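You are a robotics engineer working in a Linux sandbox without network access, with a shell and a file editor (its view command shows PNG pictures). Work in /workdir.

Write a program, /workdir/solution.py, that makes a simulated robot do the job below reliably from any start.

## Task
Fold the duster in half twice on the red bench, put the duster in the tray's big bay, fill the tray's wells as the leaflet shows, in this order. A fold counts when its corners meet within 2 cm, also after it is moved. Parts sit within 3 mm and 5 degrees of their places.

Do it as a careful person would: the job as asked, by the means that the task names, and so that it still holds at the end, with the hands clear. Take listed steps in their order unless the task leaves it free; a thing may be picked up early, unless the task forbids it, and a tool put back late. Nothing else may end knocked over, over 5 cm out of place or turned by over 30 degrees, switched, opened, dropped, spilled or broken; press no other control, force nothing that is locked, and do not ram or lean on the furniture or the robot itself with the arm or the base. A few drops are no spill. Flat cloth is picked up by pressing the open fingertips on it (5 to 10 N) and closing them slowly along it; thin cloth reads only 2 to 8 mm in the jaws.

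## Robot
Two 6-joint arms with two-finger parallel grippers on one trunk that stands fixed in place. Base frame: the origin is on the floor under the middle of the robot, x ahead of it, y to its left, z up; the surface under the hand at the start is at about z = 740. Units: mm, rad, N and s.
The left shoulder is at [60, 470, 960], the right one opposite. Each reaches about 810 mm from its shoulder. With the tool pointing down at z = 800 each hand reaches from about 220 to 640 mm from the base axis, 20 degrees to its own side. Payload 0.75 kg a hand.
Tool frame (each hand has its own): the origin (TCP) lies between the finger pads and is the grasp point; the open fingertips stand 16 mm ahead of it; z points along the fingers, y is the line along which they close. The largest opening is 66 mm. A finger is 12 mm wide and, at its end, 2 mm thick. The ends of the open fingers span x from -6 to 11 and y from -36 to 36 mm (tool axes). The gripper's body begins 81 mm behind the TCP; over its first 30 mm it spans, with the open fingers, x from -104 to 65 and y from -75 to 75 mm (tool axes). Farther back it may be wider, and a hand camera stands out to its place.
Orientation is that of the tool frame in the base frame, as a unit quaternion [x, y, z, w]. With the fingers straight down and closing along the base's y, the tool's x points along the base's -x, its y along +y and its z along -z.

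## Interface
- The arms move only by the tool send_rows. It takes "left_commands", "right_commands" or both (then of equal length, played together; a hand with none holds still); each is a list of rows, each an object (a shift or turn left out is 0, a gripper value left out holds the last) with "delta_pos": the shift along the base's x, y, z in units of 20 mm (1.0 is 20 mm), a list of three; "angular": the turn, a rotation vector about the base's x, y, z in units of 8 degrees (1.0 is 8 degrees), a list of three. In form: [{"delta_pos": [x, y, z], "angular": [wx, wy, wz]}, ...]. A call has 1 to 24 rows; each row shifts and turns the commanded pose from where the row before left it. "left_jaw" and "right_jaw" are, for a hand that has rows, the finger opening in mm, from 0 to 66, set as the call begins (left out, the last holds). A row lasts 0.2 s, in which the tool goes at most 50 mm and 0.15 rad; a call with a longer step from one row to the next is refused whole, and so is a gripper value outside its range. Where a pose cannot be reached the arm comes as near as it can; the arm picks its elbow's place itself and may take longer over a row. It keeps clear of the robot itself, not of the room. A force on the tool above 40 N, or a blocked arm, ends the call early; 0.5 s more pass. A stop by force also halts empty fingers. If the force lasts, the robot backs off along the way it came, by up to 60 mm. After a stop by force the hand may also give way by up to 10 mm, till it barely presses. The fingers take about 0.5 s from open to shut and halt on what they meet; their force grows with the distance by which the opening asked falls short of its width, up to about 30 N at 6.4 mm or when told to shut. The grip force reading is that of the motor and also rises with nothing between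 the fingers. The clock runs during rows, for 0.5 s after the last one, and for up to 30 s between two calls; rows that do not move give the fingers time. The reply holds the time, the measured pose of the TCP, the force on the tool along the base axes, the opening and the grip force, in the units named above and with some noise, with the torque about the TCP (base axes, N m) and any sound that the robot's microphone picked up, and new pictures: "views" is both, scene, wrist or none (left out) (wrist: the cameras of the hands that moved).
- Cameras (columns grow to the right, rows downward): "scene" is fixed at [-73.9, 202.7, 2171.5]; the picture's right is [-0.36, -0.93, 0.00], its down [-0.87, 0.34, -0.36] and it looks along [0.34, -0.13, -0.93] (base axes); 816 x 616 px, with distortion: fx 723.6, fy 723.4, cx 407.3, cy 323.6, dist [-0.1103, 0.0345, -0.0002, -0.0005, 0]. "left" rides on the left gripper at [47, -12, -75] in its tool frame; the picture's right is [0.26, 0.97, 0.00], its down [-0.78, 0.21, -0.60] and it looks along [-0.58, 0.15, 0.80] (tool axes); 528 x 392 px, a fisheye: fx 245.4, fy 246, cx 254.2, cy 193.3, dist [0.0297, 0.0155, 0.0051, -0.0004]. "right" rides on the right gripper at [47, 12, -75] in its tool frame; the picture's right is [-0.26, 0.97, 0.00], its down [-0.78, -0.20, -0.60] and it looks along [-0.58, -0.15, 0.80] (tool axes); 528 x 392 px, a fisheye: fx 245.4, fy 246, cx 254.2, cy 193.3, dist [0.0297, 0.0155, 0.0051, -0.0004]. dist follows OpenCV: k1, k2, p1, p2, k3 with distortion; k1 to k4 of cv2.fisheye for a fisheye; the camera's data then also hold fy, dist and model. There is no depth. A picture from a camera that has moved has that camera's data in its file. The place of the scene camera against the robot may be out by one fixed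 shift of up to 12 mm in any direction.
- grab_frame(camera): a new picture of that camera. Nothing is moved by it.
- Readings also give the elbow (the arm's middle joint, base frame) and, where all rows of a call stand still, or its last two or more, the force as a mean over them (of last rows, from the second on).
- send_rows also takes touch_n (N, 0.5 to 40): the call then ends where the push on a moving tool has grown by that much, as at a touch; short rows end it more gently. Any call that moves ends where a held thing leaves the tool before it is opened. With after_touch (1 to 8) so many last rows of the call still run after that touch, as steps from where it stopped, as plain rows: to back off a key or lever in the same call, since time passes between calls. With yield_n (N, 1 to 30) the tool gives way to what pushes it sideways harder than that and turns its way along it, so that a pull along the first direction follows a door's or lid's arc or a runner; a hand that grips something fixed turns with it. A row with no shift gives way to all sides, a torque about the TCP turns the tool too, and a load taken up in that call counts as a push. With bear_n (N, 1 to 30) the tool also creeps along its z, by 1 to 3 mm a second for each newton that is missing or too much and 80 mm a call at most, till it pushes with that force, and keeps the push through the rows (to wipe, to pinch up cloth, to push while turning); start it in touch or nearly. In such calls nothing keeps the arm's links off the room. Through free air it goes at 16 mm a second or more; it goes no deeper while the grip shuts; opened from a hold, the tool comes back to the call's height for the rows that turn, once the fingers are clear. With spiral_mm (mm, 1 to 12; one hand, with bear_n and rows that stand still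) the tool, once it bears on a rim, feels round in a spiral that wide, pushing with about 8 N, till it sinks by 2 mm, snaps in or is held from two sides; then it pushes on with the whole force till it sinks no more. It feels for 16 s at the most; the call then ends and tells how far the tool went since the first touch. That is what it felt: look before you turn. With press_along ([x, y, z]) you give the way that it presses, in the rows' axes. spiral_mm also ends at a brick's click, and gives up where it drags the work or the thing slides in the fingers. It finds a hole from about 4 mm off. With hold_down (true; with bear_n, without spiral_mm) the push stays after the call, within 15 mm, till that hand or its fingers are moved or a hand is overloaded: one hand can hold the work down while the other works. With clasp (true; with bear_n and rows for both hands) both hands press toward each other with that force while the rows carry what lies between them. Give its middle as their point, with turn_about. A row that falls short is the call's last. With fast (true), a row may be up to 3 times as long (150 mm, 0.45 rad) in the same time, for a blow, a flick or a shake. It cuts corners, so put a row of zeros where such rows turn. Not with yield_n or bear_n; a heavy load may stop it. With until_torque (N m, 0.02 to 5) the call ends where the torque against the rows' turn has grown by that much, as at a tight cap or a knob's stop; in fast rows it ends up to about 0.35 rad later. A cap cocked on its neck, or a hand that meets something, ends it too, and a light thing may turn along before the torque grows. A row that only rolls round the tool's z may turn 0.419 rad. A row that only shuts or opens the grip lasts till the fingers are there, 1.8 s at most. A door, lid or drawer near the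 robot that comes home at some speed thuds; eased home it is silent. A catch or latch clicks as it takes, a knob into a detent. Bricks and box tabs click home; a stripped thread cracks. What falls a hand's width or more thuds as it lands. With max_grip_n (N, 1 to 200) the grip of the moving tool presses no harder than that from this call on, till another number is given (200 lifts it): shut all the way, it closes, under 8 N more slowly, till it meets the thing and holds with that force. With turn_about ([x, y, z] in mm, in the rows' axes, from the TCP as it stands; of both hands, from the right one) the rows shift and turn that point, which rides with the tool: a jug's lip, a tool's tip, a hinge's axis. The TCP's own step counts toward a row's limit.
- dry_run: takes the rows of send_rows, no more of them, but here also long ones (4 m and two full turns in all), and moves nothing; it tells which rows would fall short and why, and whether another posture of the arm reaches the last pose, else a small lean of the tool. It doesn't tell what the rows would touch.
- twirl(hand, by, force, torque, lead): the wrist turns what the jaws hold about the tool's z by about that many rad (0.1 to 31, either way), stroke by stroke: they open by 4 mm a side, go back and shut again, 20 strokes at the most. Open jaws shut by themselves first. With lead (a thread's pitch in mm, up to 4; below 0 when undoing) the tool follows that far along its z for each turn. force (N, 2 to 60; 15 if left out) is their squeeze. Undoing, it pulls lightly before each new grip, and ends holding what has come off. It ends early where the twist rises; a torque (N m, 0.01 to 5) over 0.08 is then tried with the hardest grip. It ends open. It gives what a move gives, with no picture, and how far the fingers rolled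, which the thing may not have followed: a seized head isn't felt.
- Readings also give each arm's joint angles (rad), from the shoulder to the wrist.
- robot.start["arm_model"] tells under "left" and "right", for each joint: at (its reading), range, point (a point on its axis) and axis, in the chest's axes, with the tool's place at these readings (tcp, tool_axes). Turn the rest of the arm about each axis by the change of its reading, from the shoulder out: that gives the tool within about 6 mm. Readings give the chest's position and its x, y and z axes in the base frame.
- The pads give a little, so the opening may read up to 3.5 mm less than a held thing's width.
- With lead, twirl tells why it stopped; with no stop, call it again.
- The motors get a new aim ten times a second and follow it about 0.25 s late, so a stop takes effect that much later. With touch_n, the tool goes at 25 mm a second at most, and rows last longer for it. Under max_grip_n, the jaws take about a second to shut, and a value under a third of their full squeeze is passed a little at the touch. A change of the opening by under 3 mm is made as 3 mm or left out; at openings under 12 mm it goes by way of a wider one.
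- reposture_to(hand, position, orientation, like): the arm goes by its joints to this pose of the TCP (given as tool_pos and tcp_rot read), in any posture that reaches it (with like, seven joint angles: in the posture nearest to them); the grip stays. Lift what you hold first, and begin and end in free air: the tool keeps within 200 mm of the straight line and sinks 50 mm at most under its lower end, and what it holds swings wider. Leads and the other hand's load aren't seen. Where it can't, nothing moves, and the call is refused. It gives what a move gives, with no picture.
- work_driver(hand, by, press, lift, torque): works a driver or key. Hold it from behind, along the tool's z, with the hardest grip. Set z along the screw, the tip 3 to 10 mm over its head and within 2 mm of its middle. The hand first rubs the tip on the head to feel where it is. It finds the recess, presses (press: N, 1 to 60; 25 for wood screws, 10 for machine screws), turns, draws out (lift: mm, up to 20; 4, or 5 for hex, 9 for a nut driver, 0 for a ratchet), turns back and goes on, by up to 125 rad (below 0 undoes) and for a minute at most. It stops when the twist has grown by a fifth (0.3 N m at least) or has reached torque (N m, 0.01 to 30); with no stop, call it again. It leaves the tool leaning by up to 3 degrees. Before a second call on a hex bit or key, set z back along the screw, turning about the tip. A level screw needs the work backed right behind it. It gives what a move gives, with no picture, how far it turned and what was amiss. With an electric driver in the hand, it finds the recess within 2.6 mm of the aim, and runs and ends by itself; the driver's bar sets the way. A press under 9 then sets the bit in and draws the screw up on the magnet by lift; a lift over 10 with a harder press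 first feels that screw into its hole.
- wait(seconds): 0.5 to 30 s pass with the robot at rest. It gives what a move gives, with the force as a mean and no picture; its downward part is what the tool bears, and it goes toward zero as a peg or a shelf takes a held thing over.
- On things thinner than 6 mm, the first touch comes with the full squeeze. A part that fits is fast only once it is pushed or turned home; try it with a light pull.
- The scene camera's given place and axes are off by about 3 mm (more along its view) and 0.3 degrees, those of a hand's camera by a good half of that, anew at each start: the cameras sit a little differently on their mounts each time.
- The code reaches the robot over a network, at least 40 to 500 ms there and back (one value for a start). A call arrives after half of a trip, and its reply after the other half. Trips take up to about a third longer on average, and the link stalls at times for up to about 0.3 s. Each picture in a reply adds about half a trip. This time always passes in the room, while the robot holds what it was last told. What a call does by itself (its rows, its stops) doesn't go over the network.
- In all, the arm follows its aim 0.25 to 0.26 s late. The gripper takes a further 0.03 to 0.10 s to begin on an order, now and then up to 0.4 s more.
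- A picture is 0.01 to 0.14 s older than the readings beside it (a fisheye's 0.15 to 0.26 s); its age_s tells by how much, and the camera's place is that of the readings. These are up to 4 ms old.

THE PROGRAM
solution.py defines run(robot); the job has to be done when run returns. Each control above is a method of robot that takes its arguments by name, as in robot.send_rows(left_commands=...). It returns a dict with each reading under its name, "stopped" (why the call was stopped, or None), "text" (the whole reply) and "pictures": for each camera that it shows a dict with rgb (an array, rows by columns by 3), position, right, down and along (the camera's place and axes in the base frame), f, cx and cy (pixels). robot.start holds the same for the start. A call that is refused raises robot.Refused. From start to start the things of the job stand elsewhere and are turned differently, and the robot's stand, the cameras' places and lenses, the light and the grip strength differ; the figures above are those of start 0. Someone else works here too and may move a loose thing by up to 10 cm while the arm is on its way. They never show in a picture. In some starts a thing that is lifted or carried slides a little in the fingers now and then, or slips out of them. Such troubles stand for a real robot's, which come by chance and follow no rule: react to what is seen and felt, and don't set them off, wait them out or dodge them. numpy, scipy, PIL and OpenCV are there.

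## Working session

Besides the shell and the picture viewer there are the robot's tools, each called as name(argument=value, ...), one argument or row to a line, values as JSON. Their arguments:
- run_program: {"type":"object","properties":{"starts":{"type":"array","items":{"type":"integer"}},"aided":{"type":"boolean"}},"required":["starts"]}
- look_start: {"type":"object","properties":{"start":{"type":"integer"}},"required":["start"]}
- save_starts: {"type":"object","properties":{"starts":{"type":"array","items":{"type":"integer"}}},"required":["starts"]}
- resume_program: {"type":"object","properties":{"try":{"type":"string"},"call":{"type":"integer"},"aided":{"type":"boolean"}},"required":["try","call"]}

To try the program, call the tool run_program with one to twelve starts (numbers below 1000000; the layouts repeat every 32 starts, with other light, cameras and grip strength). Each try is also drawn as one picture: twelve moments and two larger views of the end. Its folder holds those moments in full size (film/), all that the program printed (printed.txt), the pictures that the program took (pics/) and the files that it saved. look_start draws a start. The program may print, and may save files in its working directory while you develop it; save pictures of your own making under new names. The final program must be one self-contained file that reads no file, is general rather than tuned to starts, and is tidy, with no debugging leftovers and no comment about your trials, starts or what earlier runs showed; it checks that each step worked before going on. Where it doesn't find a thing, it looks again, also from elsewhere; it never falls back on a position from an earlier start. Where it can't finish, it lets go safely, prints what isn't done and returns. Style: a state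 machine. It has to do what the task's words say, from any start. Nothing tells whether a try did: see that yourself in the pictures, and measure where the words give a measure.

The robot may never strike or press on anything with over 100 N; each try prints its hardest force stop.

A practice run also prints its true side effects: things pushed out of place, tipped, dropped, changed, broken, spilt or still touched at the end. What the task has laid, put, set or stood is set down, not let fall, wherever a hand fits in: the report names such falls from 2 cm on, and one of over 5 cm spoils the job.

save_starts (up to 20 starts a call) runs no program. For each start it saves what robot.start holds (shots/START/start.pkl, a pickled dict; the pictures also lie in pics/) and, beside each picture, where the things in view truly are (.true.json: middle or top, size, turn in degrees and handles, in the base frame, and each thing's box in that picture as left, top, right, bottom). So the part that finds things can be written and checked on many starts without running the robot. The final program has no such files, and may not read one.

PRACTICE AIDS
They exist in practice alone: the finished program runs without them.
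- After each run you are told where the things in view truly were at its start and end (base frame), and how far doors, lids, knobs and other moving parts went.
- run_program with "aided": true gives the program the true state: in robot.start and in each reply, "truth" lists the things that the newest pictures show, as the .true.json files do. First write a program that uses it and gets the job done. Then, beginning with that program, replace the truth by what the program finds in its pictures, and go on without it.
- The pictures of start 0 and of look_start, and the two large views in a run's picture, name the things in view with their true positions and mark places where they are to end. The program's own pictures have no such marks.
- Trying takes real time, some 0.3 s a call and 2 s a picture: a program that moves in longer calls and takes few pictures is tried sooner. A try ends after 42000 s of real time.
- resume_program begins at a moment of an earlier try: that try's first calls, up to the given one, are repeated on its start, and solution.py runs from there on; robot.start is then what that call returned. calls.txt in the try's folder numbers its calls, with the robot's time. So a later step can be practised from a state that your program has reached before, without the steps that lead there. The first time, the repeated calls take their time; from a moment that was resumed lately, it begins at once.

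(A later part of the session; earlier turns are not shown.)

```bash
cd /workdir/dev; ls; wc -l src/*.py; cat build.sh; cat src/00_head.py src/10_geom.py src/20_arm.py
```

```text
a1.py
a2.py
build.sh
cal.py
cl.py
common.py
devtail.py
ed.py
exp1.py
exp10.py
exp11.py
exp12.py
exp13.py
exp14.py
exp15.py
exp16.py
exp17.py
exp18.py
exp19.py
exp2.py
exp20.py
exp21.py
exp22.py
exp23.py
exp24.py
exp25.py
exp3.py
exp4.py
exp5.py
exp6.py
exp7.py
exp8.py
exp9.py
fing.py
fit.py
fit2.py
fit3.py
g.npy
h1.py
j1.py
kin.py
lane.py
lf.py
lg.py
lib.py
m1.py
mkcal.py
p1.py
p2.py
p3.py
poses.pkl
q1.py
q2.py
sol.py
src
src_v1
src_v2
st.py
t1.py
t2.py
t3.py
t4.py
v1.py
v2.py
v3.py
v4.py
v5.py
    46 src/00_head.py
   143 src/10_geom.py
   265 src/20_arm.py
    58 src/25_mask.py
   128 src/27_room.py
   240 src/30_world.py
    86 src/35_survey.py
   206 src/40_cloth.py
   219 src/43_pinch.py
   190 src/45_fold.py
   268 src/50_shapes.py
   277 src/55_parts.py
   249 src/60_job.py
  2375 total
#!/bin/bash
# build.sh [experiment.py]  -> dev build ; build.sh final -> clean build
cd /workdir/dev
python3 - "$@" <<'P'
import sys,glob,re
src='\n\n'.join(open(f).read().rstrip('\n')+'\n' for f in sorted(glob.glob('src/*.py')))
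open('sol.py','w').write(src+'\ndef dbg(*a):\n    if VERBOSE: print(*a)\nVERBOSE=False\ndef keep(*a): pass\n')
if sys.argv[1:]==['final']:
    src=''.join(l for l in src.splitlines(True) if not re.match(r'\s*(dbg|keep)\(',l))
    open('../solution.py','w').write(src)
elif sys.argv[1:]:
    open('../solution.py','w').write(src+open('devtail.py').read()+''.join(open(f).read() for f in sys.argv[1:])+'\nrun=_wrap(run)\n')
P
"""Pack the wood care kit: spread and fold the duster, stow it, then fill the tray's wells.

Lengths are in mm and angles in rad. Places are given in the base frame; each arm is
calibrated against the bench and the tray, so that its true pose is known.
"""
import collections
import copy
import itertools
from dataclasses import dataclass

import cv2
import numpy as np
from scipy import ndimage
from scipy.optimize import least_squares
from scipy.spatial.transform import Rotation

BENCH_Z = 740.0
BENCH_SIZE = (700.0, 1300.0)
TRAY_SIZE = (356.0, 232.0)
TRAY_RIM_Z = BENCH_Z + 32
TRAY_PLATE_Z = BENCH_Z + 24
TRAY_FLOOR_Z = BENCH_Z + 8
BIG_BAY = (63.0, 0.0, 214.0, 216.0)     # middle and size in the tray's frame
WELL_BAY = (-111.0, 0.0, 118.0, 216.0)

# The leaflet's plan in the order of its steps: middle and size of each part's well.
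WELLS = {
    "beeswax tin": (-80.0, 0.0, 50.0),
    "soap bottle": (-80.0, -68.0, 38.0),
    "oil bottle": (-80.0, 68.0, 38.0),
    "cork rubber": (-145.0, -66.0, 32.0, 48.0),
    "cream filler stick": (-145.0, -6.0, 20.0, 20.0),
    "red filler stick": (-145.0, 37.0, 20.0, 20.0),
    "black filler stick": (-145.0, 80.0, 20.0, 20.0),
}

HANDS = ("left", "right")
OPEN = 66.0
TIP = 16.0
UP = np.array([0.0, 0.0, 1.0])
DOWN = np.diag([-1.0, 1.0, -1.0])
DEG = np.pi / 180


class Trouble(Exception):
    """A step could not be carried out."""
# ---------------------------------------------------------------- geometry

def rot_z(a):
    c, s = np.cos(a), np.sin(a)
    return np.array([[c, -s, 0], [s, c, 0], [0, 0, 1]])


def rot_y(a):
    c, s = np.cos(a), np.sin(a)
    return np.array([[c, 0, s], [0, 1, 0], [-s, 0, c]])


def turn(vector):
    return cv2.Rodrigues(np.array(vector, float))[0]


def turn_of(matrix):
    return Rotation.from_matrix(matrix).as_rotvec()


def norm(v):
    return np.linalg.norm(v, axis=-1)


def unit(v):
    v = np.asarray(v, float)
    return v / np.maximum(norm(v), 1e-9)[..., None]


def wrap(angle, period=2 * np.pi):
    return (angle + period / 2) % period - period / 2


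def heading(v):
    return np.arctan2(v[1], v[0])


def along(angle):
    return np.array([np.cos(angle), np.sin(angle), 0.0])


def at_height(p, z):
    return np.array([p[0], p[1], z], float)


def attitude(yaw, tilt=(0.0, 0.0, 0.0)):
    """Tool axes: pointing down, the camera facing along yaw, then tipped by a level turn."""
    return turn(tilt) @ rot_z(yaw) @ DOWN


def leaning(direction, angle):
    """The level turn that swings downward fingers toward a heading."""
    return along(direction - np.pi / 2) * angle


def tilt_of(axes):
    z = axes[:, 2]
    return leaning(heading(z), np.arccos(np.clip(-z[2], -1, 1)))


def yaw_of(axes):
    return heading(-(turn(-tilt_of(axes)) @ axes)[:, 0])


def to_world(place, points):
    """Points of a level frame at place = (x, y, yaw) in the base frame."""
    return np.asarray(points, float) @ rot_z(place[2]).T + at_height(place, 0)


def to_local(place, points):
    return (np.asarray(points, float) - at_height(place, 0)) @ rot_z(place[2])


def segment_distance(points, a, b):
    share = np.clip((points - a) @ (b - a) / max((b - a) @ (b - a), 1e-9), 0, 1)
    return norm(points - a - np.multiply.outer(share, b - a))


class View:
    """A picture with its camera's place and lens."""

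    def __init__(self, picture):
        self.rgb = np.ascontiguousarray(picture["rgb"])
        self.position = np.array(picture["position"], float)
        u, _, v = np.linalg.svd(np.array([picture[k] for k in ("right", "down", "along")]).T)
        self.axes = u @ v
        self.focal = np.array([picture["f"], picture.get("fy", picture["f"])], float)
        self.centre = np.array([picture["cx"], picture["cy"]], float)
        self.dist = np.array(picture.get("dist", np.zeros(5)), float)
        self.fisheye = picture.get("model") == "fisheye"
        self.clear = np.ones(self.rgb.shape[:2], np.uint8)
        self.maps = {}
        self.reading = None
        self.tool = None

    def placed(self, position, axes):
        other = copy.copy(self)
        other.position, other.axes = position, axes
        return other

    def nudged(self, change):
        return self.placed(self.position + change[:3], turn(change[3:] * DEG) @ self.axes)

    def project(self, points):
        q = (np.asarray(points, float) - self.position) @ self.axes
        if self.fisheye:
            r = np.hypot(q[..., 0], q[..., 1]) + 1e-9
            t = np.arctan2(r, q[..., 2])
            scale = t * np.polyval([*self.dist[::-1], 1], np.minimum(t * t, 3)) / r
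            return q[..., :2] * scale[..., None] * self.focal + self.centre
        depth = np.maximum(q[..., 2], 1)
        x, y = q[..., 0] / depth, q[..., 1] / depth
        k1, k2, p1, p2, k3 = self.dist
        r2 = np.minimum(x * x + y * y, 1.5)
        gain = 1 + r2 * (k1 + r2 * (k2 + r2 * k3)) + np.clip(2 * (p1 * y + p2 * x), -.1, .1)
        return np.stack([x * gain + p2 * r2, y * gain + p1 * r2], -1) * self.focal + self.centre

    def rays(self, pixels):
        pixels = np.asarray(pixels, float)
        lens = np.array([[self.focal[0], 0, self.centre[0]],
                         [0, self.focal[1], self.centre[1]], [0, 0, 1]])
        undistort = cv2.fisheye.undistortPoints if self.fisheye else cv2.undistortPoints
        flat = undistort(pixels.reshape(-1, 1, 2).copy(), lens, self.dist).reshape(-1, 2)
        rays = unit(np.c_[flat, np.ones(len(flat))]) @ self.axes.T
        return rays.reshape(pixels.shape[:-1] + (3,))

    def hit(self, pixels, z):
        rays = self.rays(pixels)
        reach = (z - self.position[2]) / np.minimum(rays[..., 2], -1e-3)
        return self.position + rays * reach[..., None]

    def sample(self, image, points, mode=cv2.INTER_LINEAR):
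        return sample(image, self.project(points), mode)

    def sees(self, points):
        return self.sample(self.clear, points, cv2.INTER_NEAREST) > 0


def sample(image, pixels, mode=cv2.INTER_LINEAR):
    """Values of an image at an array of pixels; zero outside it."""
    grid = np.clip(pixels, -99, 9999).astype(np.float32)
    values = cv2.remap(image, grid.reshape(-1, grid.shape[-2], 2), None, mode)
    return values.reshape(grid.shape[:-1] + image.shape[2:])
# ---------------------------------------------------------------- arms

UPPER_ARM = np.array([60.0, 0.0, 300.0])
FOREARM = 300.0
HAND_LENGTH = 199.7
JOINT_FRICTION = np.array([2.2, 14.0, 6.5, 1.0, 3.0, 3.0]) * 1e-3   # as lag behind the aim
JOINT_SOFTNESS = np.array([0, 3.27, 0.87, 3.33, 5.73, 0]) * 1e-6      # per N mm
HAND_WEIGHT, ELBOW_WEIGHT = 15.0, 3.67


class Arm:
    """Kinematics of one arm, its readings, and the error between read and true poses.

    The error holds six joint offsets, a shift and turn of the shoulder, and a shift and
    turn of the camera on its mount (mm and degrees).
    """

    def __init__(self, name, start):
        model = start["arm_model"][name]
        self.name = name
        self.side = 1 if name == "left" else -1
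        self.shoulder = np.round(start["chest position"]) + model["point"][1]
        self.signs = np.array([-self.side, 1, 1, -self.side, 1, -self.side])
        self.low, self.high = np.delete(model["range"], 2, axis=0).T
        self.error = np.zeros(18)
        self.lag = np.zeros(6)
        self.held = None
        self.read(start)
        self.resync()
        view = View(start["pictures"][name])
        p, axes = self.read_pose
        self.mount = (view.position - p) @ axes, axes.T @ view.axes

    def read(self, reply):
        self.read_pose = (np.array(reply[self.name + "_tool_pos"], float),
                          Rotation.from_quat(reply[self.name + "_tcp_rot"]).as_matrix())
        self.joints = np.delete(reply[self.name + "_joint angles"], 2) * self.signs
        self.gap = reply[self.name + "_finger_gap"]
        self.force = np.array(reply.get(self.name + "_mean force", reply[self.name + "_ft_force"]))
        self.p, self.axes = self.true_pose(*self.read_pose, self.joints)

    def resync(self):
        """Take the pose that the arm has come to rest in as the one it aims at."""
        self.p, self.axes = self.true_pose(*self.read_pose, self.joints)
        self.aim = self.p, self.axes
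        self.aim_joints = self.solve(*self.read_pose)
        self.command = self.offset(*self.read_pose, self.aim_joints,
                                   self.sag(self.aim_joints) + self.lag)

    def chain(self, q):
        """Elbow, wrist, TCP and the axes of the forearm's end and of the tool."""
        axes = rot_z(q[0]) @ rot_y(q[1])
        elbow = self.shoulder + axes @ UPPER_ARM
        fore = axes @ rot_y(q[2]) @ rot_z(q[3])
        wrist = elbow + fore[:, 2] * FOREARM
        tool = fore @ rot_y(q[4]) @ rot_z(q[5])
        return elbow, wrist, wrist + tool[:, 2] * HAND_LENGTH, fore, tool

    def solve(self, p, axes):
        """Joint angles for a read pose; the elbow is straight where it is too far."""
        wrist = p - axes[:, 2] * HAND_LENGTH - self.shoulder
        upper, crook = norm(UPPER_ARM), np.arctan2(UPPER_ARM[0], UPPER_ARM[2])
        cosine = (wrist @ wrist - upper ** 2 - FOREARM ** 2) / (2 * upper * FOREARM)
        bend = np.arccos(np.clip(cosine, -1, 1))
        lift = (np.arctan2(norm(wrist[:2]), wrist[2])
                - np.arctan2(FOREARM * np.sin(bend), upper + FOREARM * np.cos(bend)))
        rest = (rot_z(heading(wrist)) @ rot_y(lift + bend)).T @ axes
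        return np.array([heading(wrist), lift - crook, bend + crook, heading(rest[:, 2]),
                         np.arccos(np.clip(rest[2, 2], -1, 1)), np.arctan2(rest[2, 1], -rest[2, 0])])

    def slack(self, p, axes):
        """The least angle by which a true pose keeps the joints off their ends, and the
        elbow and the wrist from standing straight."""
        q = self.as_read(p, axes)[2]
        return min(*(q - self.low - 0.05), *(self.high - q - 0.05), (q[2] - 0.42) / 2,
                   q[4] - 0.2, 1.45 - abs(q[3]))

    def stretch(self, p, axes):
        return norm(p - axes[:, 2] * HAND_LENGTH - self.shoulder)

    def reaches(self, p, axes):
        return self.slack(p, axes) > 0.02

    def offset(self, p, axes, q, change):
        before, after = self.chain(q), self.chain(q + change)
        return p + after[2] - before[2], after[4] @ before[4].T @ axes

    def give(self, q, lever):
        """How far the joints yield to one newton that pushes the hand up, lever mm from the wrist."""
        elbow, wrist, _, fore, tool = self.chain(q)
        out, hand = along(q[0]), tool[:, 2] * lever
        moment = np.cross(hand, -UP) @ fore
        return -JOINT_SOFTNESS * [0, out @ (wrist + hand - self.shoulder), out @ (wrist + hand - elbow),
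                                  moment[2], moment[1], 0]

    def sag(self, q):
        """How far the joints' aims must lead for the arm to hang at q."""
        lead = self.give(q, 100) * HAND_WEIGHT
        lead[1] -= JOINT_SOFTNESS[1] * ELBOW_WEIGHT * along(q[0]) @ (self.chain(q)[0] - self.shoulder)
        return lead

    def true_pose(self, p, axes, q, error=None):
        error = self.error if error is None else error
        p, axes = self.offset(p, axes, q, error[:6] * DEG)
        base = turn(error[9:12] * DEG)
        return self.shoulder + error[6:9] + base @ (p - self.shoulder), base @ axes

    def as_read(self, p, axes):
        """The readings (place, axes, joints) at which the tool truly has this pose."""
        read_p, read_axes = p, axes
        for _ in range(3):
            got_p, got_axes = self.true_pose(read_p, read_axes, self.solve(read_p, read_axes))
            read_p, read_axes = read_p + p - got_p, read_axes @ got_axes.T @ axes
        read_axes = turn(turn_of(read_axes))
        return read_p, read_axes, self.solve(read_p, read_axes)

    def locate(self, view, error=None):
        """The view of this hand's camera from where it truly was."""
        error = self.error if error is None else error
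        p, axes = self.true_pose(*view.reading, error)
        view = view.placed(p + axes @ (self.mount[0] + error[12:15]),
                           axes @ turn(error[15:] * DEG) @ self.mount[1])
        view.tool = p, axes
        return view

    def view(self, picture):
        view = View(picture)
        axes = view.axes @ self.mount[1].T
        view.reading = view.position - axes @ self.mount[0], axes, self.joints
        view.clear = finger_free(view.placed(*self.mount), self.gap)
        return self.locate(view)

    def bearing(self, p):
        return heading(p - self.shoulder)

    def eased(self, p, yaw, tilt=(0.0, 0.0, 0.0), most=60 * DEG, tip=0.0):
        """The pose with the point tip mm ahead of the TCP at p, leaning outward as little as
        it must beyond the given tilt; None where it is out of reach."""
        for lean in np.arange(0, most + 1e-6, 2.5 * DEG):
            axes = attitude(yaw, tilt + leaning(self.bearing(p), lean))
            if self.reaches(p - axes[:, 2] * tip, axes):
                return p - axes[:, 2] * tip, axes
        return None

    def gazing(self, p, target, below=22 * DEG):
        """A pose at p whose camera has the target this far off the fingers' direction."""
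        sight = np.asarray(target, float) - p
        slope = np.arctan2(norm(sight[:2]) + 47, 75 - sight[2])
        poses = (self.eased(np.array(p, float), heading(sight),
                            leaning(heading(sight), (slope - below) * share))
                 for share in (1, 0.8, 0.6, 0.4, 0))
        return next(filter(None, poses), None)

    @property
    def rest(self):
        return np.array([270.0, self.side * 490.0, 1010.0]), attitude(0)

    def spell(self, p, axes):
        """A pose as seven numbers that can be blended without passing the wrist's end."""
        bearing = self.bearing(p)
        return np.r_[p, bearing + wrap(yaw_of(axes) - bearing), tilt_of(axes)]

    def way(self, start, end, count):
        """Poses from start to end: straight, or by the joints where that would flip the wrist."""
        marks = np.linspace(self.spell(*start), self.spell(*end), count + 1)[1:]
        poses = [(mark[:3], attitude(mark[3], mark[4:])) for mark in marks]
        least = min(self.slack(*start), self.slack(*end), 0) - 0.06
        if all(self.slack(*pose) > least for pose in poses[::2]):
            return poses
        dbg("by joints", self.name, start[0], end[0])
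        joints = np.linspace(self.as_read(*start)[2], self.as_read(*end)[2], count + 1)[1:]
        return [self.true_pose(*self.chain(q)[2::2], q) for q in joints]

    def row_to(self, p, axes):
        """The row that brings the tool to a true pose, allowing for sag and friction."""
        read_p, read_axes, q = self.as_read(p, axes)
        self.lag = np.clip(self.lag + 12 * (q - self.aim_joints), -JOINT_FRICTION, JOINT_FRICTION)
        command = self.offset(read_p, read_axes, q, self.sag(q) + self.lag)
        row = np.r_[command[0] - self.command[0], turn_of(command[1] @ self.command[1].T)]
        self.aim, self.aim_joints, self.command = (p, axes), q, command
        return row


class Rig:
    """Moves the arms between true poses and takes pictures."""

    def __init__(self, robot):
        self.robot = robot
        self.left, self.right = (Arm(name, robot.start) for name in HANDS)
        self.arms = self.left, self.right
        self.scene_error = np.zeros(6)
        self.halt = None

    def other(self, arm):
        return self.left if arm is self.right else self.right

    def take(self, reply):
        for arm in self.arms:
            arm.read(reply)
        short = [key for key in reply if "out of reach" in key]
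        self.halt = reply["stopped"] or (short[0] if short else None)

    def send(self, rows, jaws=None, **options):
        """Play rows (arm -> array) in as many calls as it takes; False if they were cut short."""
        for arm, gap in (jaws or {}).items():
            options[arm.name + "_jaw"] = float(np.clip(gap, 0, OPEN))
        count = len(next(iter(rows.values())))
        for part in np.array_split(np.arange(count), -(-count // 24)):
            for arm, table in rows.items():
                options[arm.name + "_commands"] = [
                    {"delta_pos": (row[:3] / 20).tolist(), "angular": (row[3:] / (8 * DEG)).tolist()}
                    for row in np.asarray(table, float)[part]]
            self.take(self.robot.send_rows(**options))
            if self.halt:
                for arm in rows:
                    arm.resync()
                return False
        return True

    def move(self, routes, speed=180.0, jaws=None, free=True, rest=1, **options):
        """Lead arms through their waypoints (arm -> list of true poses), keeping in step.

        After a free move the arm is taken to be where it was aimed, so that the next move
        makes up for what it missed. Without free, a miss stays on as a push.
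        """
        rows = {arm: [] for arm in routes}
        for leg in zip(*routes.values()):
            spans = [arm.spell(*pose) - arm.spell(*arm.aim) for arm, pose in zip(routes, leg)]
            count = int(np.ceil(max(max(norm(s[:3]) / (0.2 * speed), norm(s[3:]) / 0.125, 0.5)
                                    for s in spans)))
            for poses in zip(*[arm.way(arm.aim, pose, count) for arm, pose in zip(routes, leg)]):
                row = {arm: arm.row_to(*pose) for arm, pose in zip(routes, poses)}
                pieces = 1 + int(max(max(norm(r[:3]) / 49, norm(r[3:]) / 0.148) for r in row.values()))
                for arm in routes:
                    rows[arm] += [row[arm] / pieces] * pieces
        done = self.send({arm: table + [np.zeros(6)] * rest for arm, table in rows.items()},
                         jaws, **options)
        if free:
            for arm in routes:
                arm.resync()
        return done

    def settle(self, poses, within=1.5, tries=3):
        """Correct arms in free air (arm -> true pose) till they are there."""
        for _ in range(tries):
            off = {arm: [pose] for arm, pose in poses.items()
                   if norm(arm.p - pose[0]) > within
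                   or norm(turn_of(pose[1] @ arm.axes.T)) > within * 0.7 * DEG}
            if not off:
                return
            self.move(off)

    def grip(self, jaws, rows=3, **options):
        return self.send({arm: np.zeros((rows, 6)) for arm in jaws}, jaws, **options)

    def look(self, arm):
        return arm.view(self.robot.grab_frame(camera=arm.name)["pictures"][arm.name])

    def scene_view(self, picture):
        view = View(picture).nudged(self.scene_error)
        view.clear = arm_free(view, {arm: arm.joints for arm in self.arms})
        return view

    def overview(self):
        return self.scene_view(self.robot.grab_frame(camera="scene")["pictures"]["scene"])
```

```bash
cd /workdir/dev; cat src/43_pinch.py src/45_fold.py
```

```text
# ---------------------------------------------------------------- holding the duster

CORNER_GAP = 44.0       # openings that gather a corner and an edge of the duster
EDGE_GAP = 34.0
CORNER_DEPTH = 0.45     # how far inside a corner the fingertips meet, as a share of the opening
EMPTY_GAP = 0.6         # shut jaws read less with nothing between them,
ONE_PLY_GAP = 2.9       # and less than this with a ridge of one ply
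PRESS_N = 8.5           # as read, with the joints' friction
HANDS_APART = 18.0


def tip_of(arm):
    return arm.p + arm.axes[:, 2] * TIP


def press(rig, poses):
    """Press fingertips on the bench in these poses (arm -> pose), keeping the jaws level."""
    def aim(arm, force):
        q = arm.as_read(*poses[arm])[2]
        p, axes = arm.offset(*poses[arm], q, -arm.give(q, HAND_LENGTH + TIP) * force)
        return p, turn(along(yaw_of(axes)) * rolls[arm]) @ axes

    forces, rolls = dict.fromkeys(poses, 7.0), dict.fromkeys(poses, 0.0)
    for _ in range(5):
        rig.move({arm: [aim(arm, force)] for arm, force in forces.items()}, speed=50, free=False, rest=2)
        dbg("   press", [(a.name[0], round(a.force[2]), round(a.axes[2, 1] / DEG, 1), round(tip_of(a)[2], 1)) for a in forces])
        askew = {arm: arm.axes[2, 1] - poses[arm][1][2, 1] for arm in forces}
        forces = {arm: force + 3 * (arm.force[2] < PRESS_N) for arm, force in forces.items()
                  if arm.force[2] < PRESS_N or abs(askew[arm]) > 0.45 * DEG}
        for arm in forces:
            rolls[arm] -= 0.8 * askew[arm]
        if not forces:
            return


def pinch_poses(arm, site, point, ridge, gap, price=lambda yaw, pitch: 0.0):
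    """(cost, pose) of the poses whose open fingertips both touch the bench at a point, the best
    first: upright, and shutting across the heading ridge."""
    found, point = [], at_height(point, BENCH_Z + 1)
    point[2] += site.floor(point) - BENCH_Z
    for yaw, pitch in itertools.product(ridge + np.arange(0, 360, 12) * DEG,
                                        np.arange(-28, 50, 7) * DEG):
        cost = 2 * wrap(yaw - ridge, np.pi) ** 2 + 0.5 * abs(pitch) + price(yaw, pitch)
        pose = pitched(point, yaw, pitch, TIP)
        if cost < 6 and room(pose, gap, site.blocks()) > 5 and arm.reaches(*pose):
            found.append((cost, pose))
    return sorted(found, key=lambda choice: choice[0])


def check_holding(arms):
    for arm in arms:
        if arm.gap < EMPTY_GAP:
            raise Trouble(f"the {arm.name} hand does not hold the duster")


def hover(rig, site, poses):
    """Bring open hands over their poses; gives the duster's outline as each of them sees it."""
    travel(rig, {arm: aloft(arm, shifted(pose, UP * 12 - pose[1][:, 2] * 38), 0)
                 for arm, pose in poses.items()}, jaws=dict.fromkeys(poses, OPEN))
    outlines = {arm: Outline([rig.look(arm)], site) for arm in poses}
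    for arm, (p, axes) in poses.items():
        if not outlines[arm].covers(p + axes[:, 2] * TIP + BALL * 14).any():
            raise Trouble("the duster is not where it was")
    return outlines


def pinch(rig, poses, gap, rise=20.0):
    """Press the fingertips on the cloth, shut them along it and raise it a little."""
    rig.move({arm: [shifted(pose, UP * 18)] for arm, pose in poses.items()},
             jaws=dict.fromkeys(poses, gap))
    press(rig, poses)
    dbg("   pressed", [(a.name[0], round(yaw_of(a.axes) / DEG), round(norm(tilt_of(a.axes)) / DEG), a.p - p[0], a.force.round(), rig.look(a) and "") for a, p in poses.items()])
    rig.grip(dict.fromkeys(poses, 0), rows=6, max_grip_n=40)
    rig.move({arm: [shifted(pose, UP * rise)] for arm, pose in poses.items()}, speed=60)
    dbg("   pinched", [arm.gap for arm in poses], [tip_of(arm) for arm in poses])


def corner_poses(arm, site, corner, gap, backward=1.5):
    """The pinch_poses at a corner, with a price on those whose camera faces off the duster."""
    return pinch_poses(arm, site, corner.point + corner.inward * gap * CORNER_DEPTH,
                       heading(corner.inward), gap,
                       lambda yaw, pitch: backward * (along(yaw) @ corner.inward < 0.2))


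def pinch_corner(rig, site, arm, corner, gap, backward=1.5):
    """Pinch a corner, keeping off the other hand. Gives the hand's heading less that of the
    corner's diagonal."""
    other = rig.other(arm)
    pose = next((pose for _, pose in corner_poses(arm, site, corner, gap, backward)
                 if all(apart({arm: shifted(pose, UP * rise), other: other.aim}, OPEN) > HANDS_APART
                        for rise in (0, 50, 100))), None)
    if pose is None:
        raise Trouble(f"the {arm.name} hand can't get at the duster's corner")
    seen = hover(rig, site, {arm: pose})[arm].corner_near(corner.point, corner.inward, 30) or corner
    dbg("   close look", arm.name, seen.point - corner.point, round(seen.angle / DEG))
    pinch(rig, {arm: shifted(pose, at_height(seen.point - corner.point, 0))}, gap)
    check_holding([arm])
    return wrap(yaw_of(pose[1]) - heading(seen.inward))


@dataclass
class Edge:
    """A place on the duster's outline."""
    point: np.ndarray
    inward: np.ndarray

    def poses(self, arm, site, inset, price):
        return pinch_poses(arm, site, self.point + self.inward * inset, heading(self.inward),
                           EDGE_GAP, price)


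def facing(direction, weight, best_pitch=0.0):
    """A price on the poses whose camera faces otherwise."""
    return lambda yaw, pitch: weight * abs(wrap(yaw - heading(direction))) + abs(pitch - best_pitch)


def plan_edges(site, edges, inset, weight):
    """The cost and the poses for pinching two edges (arm -> Edge) that face each other."""
    choices = [edge.poses(arm, site, inset, facing(edge.inward, weight))[:8] for arm, edge in edges.items()]
    for pair in sorted(itertools.product(*choices), key=lambda pair: sum(cost ** 2 for cost, _ in pair)):
        poses = {arm: pose for arm, (_, pose) in zip(edges, pair)}
        if apart(poses, OPEN) > 10:
            return sum(cost for cost, _ in pair), poses
    return np.inf, None


def find_edges(rig, site, edges, poses):
    """The poses, shifted as far as a close look shows their edges to be off."""
    if not poses:
        raise Trouble("the hands can't get at the duster's edges")
    found = {}
    for arm, outline in hover(rig, site, poses).items():
        seen = outline.crossing(edges[arm].point, edges[arm].inward, 25)
        if seen is None:
            raise Trouble("the duster's edge is not where it should be")
        dbg("   edge", arm.name, seen - edges[arm].point)
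        found[arm] = shifted(poses[arm], seen - edges[arm].point)
    return found


def release(rig, arms):
    rig.grip(dict.fromkeys(arms, 22), rows=4)
    rig.move({arm: [aloft(arm, shifted(arm.aim, UP * 25 - arm.aim[1][:, 2] * 35), 0)] for arm in arms},
             speed=80, rest=2)


class Hold:
    """Both hands holding the duster along a line.

    The span is that line's length, and the yaws are the hands' headings when it runs along y.
    """

    def __init__(self, rig, site, span=None, yaws=None):
        self.rig, self.site = rig, site
        self.span = span or norm(self.line()) + 3
        self.yaws = yaws or {arm: yaw_of(arm.axes) - self.swing() for arm in rig.arms}
        self.last = {arm: arm.aim for arm in rig.arms}

    def line(self):
        return tip_of(self.rig.left) - tip_of(self.rig.right)

    def middle(self):
        return tip_of(self.rig.right) + self.line() / 2

    def swing(self):
        return wrap(heading(self.line()) - np.pi / 2)

    def at(self, x, y, height, swing=0.0, slack=0.0):
        """The next poses, with the line's middle this high over the bench."""
        half = along(swing + np.pi / 2) * (self.span - slack) / 2
        self.last = pair_poses({arm: np.array([x, y, BENCH_Z + height]) + half * arm.side for arm in self.yaws},
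                               {arm: yaw + swing for arm, yaw in self.yaws.items()},
                               self.last, self.site.blocks() if height < 80 else self.site.fixtures())
        return self.last

    def go(self, *steps, speed=100.0, rest=1):
        done = self.rig.move({arm: [step[arm] for step in steps] for arm in self.rig.arms},
                             speed, rest=rest)
        dbg("   go", [(a.gap, tip_of(a).round(), round(yaw_of(a.axes)/DEG), round(norm(tilt_of(a.axes))/DEG)) for a in self.rig.arms])
        check_holding(self.rig.arms)
        if not done:
            raise Trouble(f"the duster could not be moved: {self.rig.halt}")

    def lift(self, length, x, y):
        """Raise the line till this length hangs from it, turning it to run along y."""
        start, swing = self.middle() - UP * BENCH_Z, self.swing()
        end = np.array([x, y, length + 30])
        slack = max(self.span - norm(self.line()), 0)
        stages = [(0.35, 0.35, 0), (0.8, 0.75, 0)] + [
            (1, 1, turned) for turned in np.linspace(0, 1, 2 + int(abs(swing) / 0.35))[1:]]
        self.go(*(self.at(*(start + (end - start) * [share, share, rise]), swing * (1 - turned),
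                          slack * (1 - turned)) for share, rise, turned in stages), speed=120)

    def draw_on(self, length, y, *route):
        """Let this length hang in front of the bench, then draw it on over the edge, which
        smooths it, by a route of (x, height)."""
        before = self.site.front - 24
        self.go(self.at(before, y, length + 30), rest=3)
        self.go(*(self.at(x, y, height) for x, height in ((before, 75 + length / 2), *route)), speed=80)


def put_down_duster(rig, site):
    """Lay the duster on the bench, however the hands have it."""
    holding = [arm for arm in rig.arms if EMPTY_GAP <= arm.gap < 12]
    for arm in rig.arms:
        if arm not in holding and norm(arm.p - arm.rest[0]) > 30:
            rig.grip({arm: arm.gap + 14})
            rig.move({arm: [aloft(arm, shifted(arm.aim, -arm.aim[1][:, 2] * 20))]}, speed=90)
            travel(rig, {arm: arm.rest}, jaws={arm: OPEN})
    if not holding:
        return
    if max(tip_of(arm)[2] for arm in holding) > BENCH_Z + 60:
        x, spread = max(site.front, 270), 110 * (len(holding) - 1)
        rig.move({arm: [arm.eased(np.array([x + ahead, site.lane / 2 + arm.side * spread, BENCH_Z + height]),
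                                  -arm.side * np.pi / 4, tip=TIP)
                        for ahead, height in ((70, 380), (100, 200), (250, 25))] for arm in holding},
                 speed=110)
    rig.grip(dict.fromkeys(holding, 30), rows=4)
    travel(rig, {arm: arm.rest for arm in holding})
# ---------------------------------------------------------------- spreading the duster

def lay_flat(hold):
    front, length = hold.site.front, DUSTER - 20
    hold.lift(DUSTER, max(front + 60, 360), hold.site.lane)
    hold.draw_on(length + 15, hold.site.lane, (front + 90, 150), (front + length - 30, 90),
                 (front + length + 30, 12))
    release(hold.rig, hold.rig.arms)


def take_side(rig, site, outline, attempt):
    """Pinch one ply at both ends of a straight side; None if the duster has none within reach."""
    plans = []
    for fault, left, right in outline.sides(DUSTER - 5, 25)[:4]:
        across = np.cross(unit(left.point - right.point), UP)
        if outline.area < 0.62 * DUSTER ** 2 and across[0] < 0:
            continue
        left, right = sorted((left.point, right.point), key=lambda point: -point[1])
        edges = {arm: Edge(point + across * 30, unit(right - left) * arm.side)
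                 for arm, point in zip(rig.arms, (left, right))}
        cost, poses = plan_edges(site, edges, 20, 0.5)
        plans.append((cost + fault - 2 * abs(across[0]) - across[0] * (-1) ** attempt, edges, poses))
    cost, edges, poses = min(plans, key=lambda plan: plan[0], default=(np.inf, None, None))
    if not poses:
        return None
    dbg("take side", len(plans), cost, [edge.point for edge in edges.values()])
    poses = find_edges(rig, site, edges, poses)
    pinch(rig, poses, EDGE_GAP)
    check_holding(poses)
    hold = Hold(rig, site)
    hold.span -= sum(EDGE_GAP / 2 * abs(arm.axes[:, 1] @ edge.inward) for arm, edge in edges.items())
    return hold


def edge_spots(outline):
    """Places just inside the outline, a hand's width from a corner: (fault, point, inward)."""
    spots = []
    for corner, sign in itertools.product(outline.corners(), (1, -1)):
        run = outline.stretch(corner.index + sign * 75 - 15, corner.index + sign * 75 + 15)
        point, way = run.mean(0), unit(run[-1] - run[0])
        inward = np.cross(UP, way) * (1 if outline.covers(point + np.cross(UP, way) * 8)[0] else -1)
        bend = abs(unit(point - corner.point) @ inward) + (75 - norm(point - corner.point)) / 30
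        spots.append((bend + abs(corner.angle - 85 * DEG), point + inward * 12, inward))
    return spots


def pinch_nearest_corner(rig, site, arm, middle):
    """Have a hand pinch the corner of the duster that lies nearest to the robot."""
    travel(rig, {arm: arm.gazing(middle + [-10, arm.side * 150, 210], middle, below=5 * DEG)},
           jaws={arm: OPEN})
    outline = Outline([rig.look(arm), rig.overview()], site)
    keep("outline", outline)
    corner = min(filter(outline.is_free, outline.corners(150 * DEG)),
                 key=lambda corner: corner.point[0], default=None)
    if corner is None:
        raise Trouble("the duster trails no corner")
    dbg("nearest corner", corner.point, corner.angle / DEG)
    return pinch_corner(rig, site, arm, corner, CORNER_GAP)


def pinch_heap(rig, site, outline, attempt):
    """Pinch a heaped duster beside one of its corners. Gives the arm that did it."""
    spots = sorted(edge_spots(outline), key=lambda spot: spot[0] + (spot[1][1] - site.lane) / 400)
    for _, point, inward in spots[attempt % 3:] + spots + [(0, outline.middle, along(0))]:
        for arm in sorted(rig.arms, key=lambda arm: arm.side * (site.lane + 40 - point[1])):
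            for _, pose in pinch_poses(arm, site, point, heading(inward), 40):
                dbg("first grip", arm.name, point)
                hover(rig, site, {arm: pose})
                pinch(rig, {arm: pose}, 40)
                check_holding([arm])
                return arm
    raise Trouble("the duster lies out of reach")


def shake_out(rig, site, outline, attempt):
    """Take a heaped duster by two neighbouring corners.

    Hung from a point beside one corner, it trails the opposite corner. Stretched between these
    two it falls in a lopsided fold that bares a third corner, next to the second.
    """
    front, y = site.front, site.lane
    first = pinch_heap(rig, site, outline, attempt)
    second, yaw, start = rig.other(first), yaw_of(first.axes), (outline.middle + tip_of(first)) / 2
    lane = first.side * 30 + y * 0.7
    route = [first.eased(np.array([x, y, BENCH_Z + height]), yaw, most=80 * DEG, tip=TIP) for x, y, height in (
        (min(start[0], 480), start[1], 240), (front + 60, lane, 420), (front - 50, lane, 420),
        (front - 25, lane, 230), (front + 120, lane, 170),
        (max(front, 270) + 330, lane + first.side * 40, 130))]
    if not all(route) or not rig.move({first: route}, speed=110):
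        raise Trouble("the duster could not be lifted")
    check_holding([first])
    twists = {second: pinch_nearest_corner(rig, site, second, np.array([front + 130, lane, CLOTH_Z]))}
    hold = Hold(rig, site, min(norm(tip_of(first) - tip_of(second)) + 25, 350),
                {first: yaw, second: -second.side * np.pi / 2})
    hold.lift(245, max(front + 60, 360), y + 15)
    hold.draw_on(245, y + 15, (front + 90, 80), (max(front + 50, 330) + 203, 50))
    release(rig, [first])
    twists[first] = pinch_nearest_corner(rig, site, first, np.array([front + 110, y, CLOTH_Z]))
    yaws = {arm: twists[arm] - arm.side * np.pi / 4 for arm in rig.arms}
    gathered = sum(CORNER_GAP * (CORNER_DEPTH / np.sqrt(2) + abs(np.cos(yaw)) / 2) for yaw in yaws.values())
    dbg("spans", DUSTER - 6 - gathered, norm(hold.line()))
    return Hold(rig, site, min(DUSTER - 6 - gathered, norm(hold.line()) + 15), yaws)


# ---------------------------------------------------------------- folding the duster

def lay_double(hold):
    """Lift the duster by its new crease, so that it hangs double, and lay it down. Each half is
    trailed over the bench in turn, which takes the curl out of its corners."""
    front, y, length = hold.site.front, hold.site.lane, DUSTER / 2 - 8
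    hold.lift(length, front + 190, y)
    dbg("   hangs", hold.rig.look(hold.rig.right) and "")
    keep("truth", "hangs")
    hold.go(*(hold.at(front + ahead, y, height) for ahead, height in ((160, 130), (90, 85), (-5, 55))), speed=80)
    dbg("   trailed", hold.rig.look(hold.rig.right) and "")
    keep("truth", "trailed")
    end = max(305, front + 16) + length
    hold.draw_on(length, y, (front + 5, 110), (front + 70, 60), (end - 20, 30), (end, 7))
    dbg("   laid", hold.rig.look(hold.rig.right) and "")
    keep("truth", "laid")
    release(hold.rig, hold.rig.arms)


def fold_once(rig, site, corners):
    """Fold the spread duster, taking it by the middles of two edges."""
    inward = unit(corners[rig.right].point - corners[rig.left].point)
    edges = {arm: Edge(corner.point + corner.ways[0] * DUSTER / 2, inward * arm.side)
             for arm, corner in corners.items()}
    pinch(rig, find_edges(rig, site, edges, plan_edges(site, edges, 16, 10)[1]), EDGE_GAP)
    check_holding(rig.arms)
    lay_double(Hold(rig, site))


def scoop(rig, site, arm, edge):
    """Take all plies at an edge: one finger pins them while the other pushes them up against it."""
    gap, bite = SCOOP
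    choices = pinch_poses(arm, site, edge.point + edge.inward * (bite - gap / 2), heading(edge.inward) + np.pi / 2,
                          gap, facing(np.cross(UP, edge.inward), 3))
    p, axes = find_edges(rig, site, {arm: edge}, choices and {arm: choices[0][1]})[arm]
    pose = p + UP, turn(leaning(heading(edge.inward), SROLL * DEG)) @ axes
    rig.move({arm: [shifted(pose, UP * 18)]}, jaws={arm: gap})
    press(rig, {arm: pose})
    dbg("   scoop", arm.p - pose[0], arm.force, rig.look(arm) and "")
    for opening in np.linspace(gap, 0, 4)[1:]:
        rig.move({arm: [shifted(arm.aim, edge.inward * gap / 6)]}, jaws={arm: opening}, free=False, max_grip_n=40)
        dbg("      ", arm.gap, arm.p - pose[0], arm.force, rig.look(arm) and "")
    rig.grip({arm: 0})
    rig.move({arm: [shifted(pose, edge.inward * (gap - bite) / 2 + UP * 25)]}, speed=60)
    dbg("   scooped", arm.gap, rig.look(arm) and "")
    keep("truth", "scooped")


def make_way(rig, site, arm, pose):
    """Lean a holding hand as far as it takes to let the other one come down to its pose."""
    tip, other = at_height(tip_of(arm), BENCH_Z + 14), rig.other(arm)
    for lean, aside in itertools.product(np.arange(0, 56, 5) * DEG, np.array([0, -30, -60]) * DEG * arm.side):
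        own = arm.eased(tip, yaw_of(arm.axes) + aside / 4, leaning(heading(pose[0] - tip) + aside, lean), most=0, tip=TIP)
        if own and room(own, 0, site.blocks()) > 5 and all(
                apart({arm: own, other: shifted(pose, UP * rise - pose[1][:, 2] * back)}, OPEN) > HANDS_APART
                for rise, back in ((0, 0), (12, 38), (60, 38), (110, 38))):
            dbg("   make way", lean / DEG, aside / DEG)
            return rig.move({arm: [own]}, speed=60)
    return False


def fold_again(rig, site, outline, corners):
    """Fold the once folded duster, taking it by the middles of its open edge and its crease."""
    near = np.array([corners[arm].point for arm in rig.arms])
    inward = np.cross(unit(near[0] - near[1]), UP)
    crease = outline.crossing(near.mean(0) + inward * DUSTER / 2, -inward, 30)
    scoop(rig, site, rig.left, Edge(near.mean(0), inward))
    edge = Edge(crease, -inward)
    poses = next(({rig.right: pose} for _, pose in edge.poses(rig.right, site, 9, facing(inward, 1))[:12]
                  if make_way(rig, site, rig.left, pose)), None)
    pinch(rig, find_edges(rig, site, {rig.right: edge}, poses), EDGE_GAP, rise=14)
    check_holding(rig.arms)
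    lay_double(Hold(rig, site))


def stow(rig, site, corner):
    """Draw the folded duster over the tray's rim into the big bay, by its closed corner."""
    arm, way = rig.right, along(site.tray[2] - np.pi / 4)
    yaw = heading(-way) + pinch_corner(rig, site, arm, corner, 50, backward=0)
    end = site.on_tray(*BIG_BAY[:2], TRAY_FLOOR_Z) + way * 100
    route = [arm.eased(end - way * back + UP * height, yaw, tip=TIP)
             for back, height in ((280, 55), (200, 62), (120, 62), (50, 45), (0, 14))]
    if not all(route) or not rig.move({arm: route}, speed=60):
        raise Trouble("the duster could not be drawn into the tray")
    check_holding([arm])
    release(rig, [arm])
```

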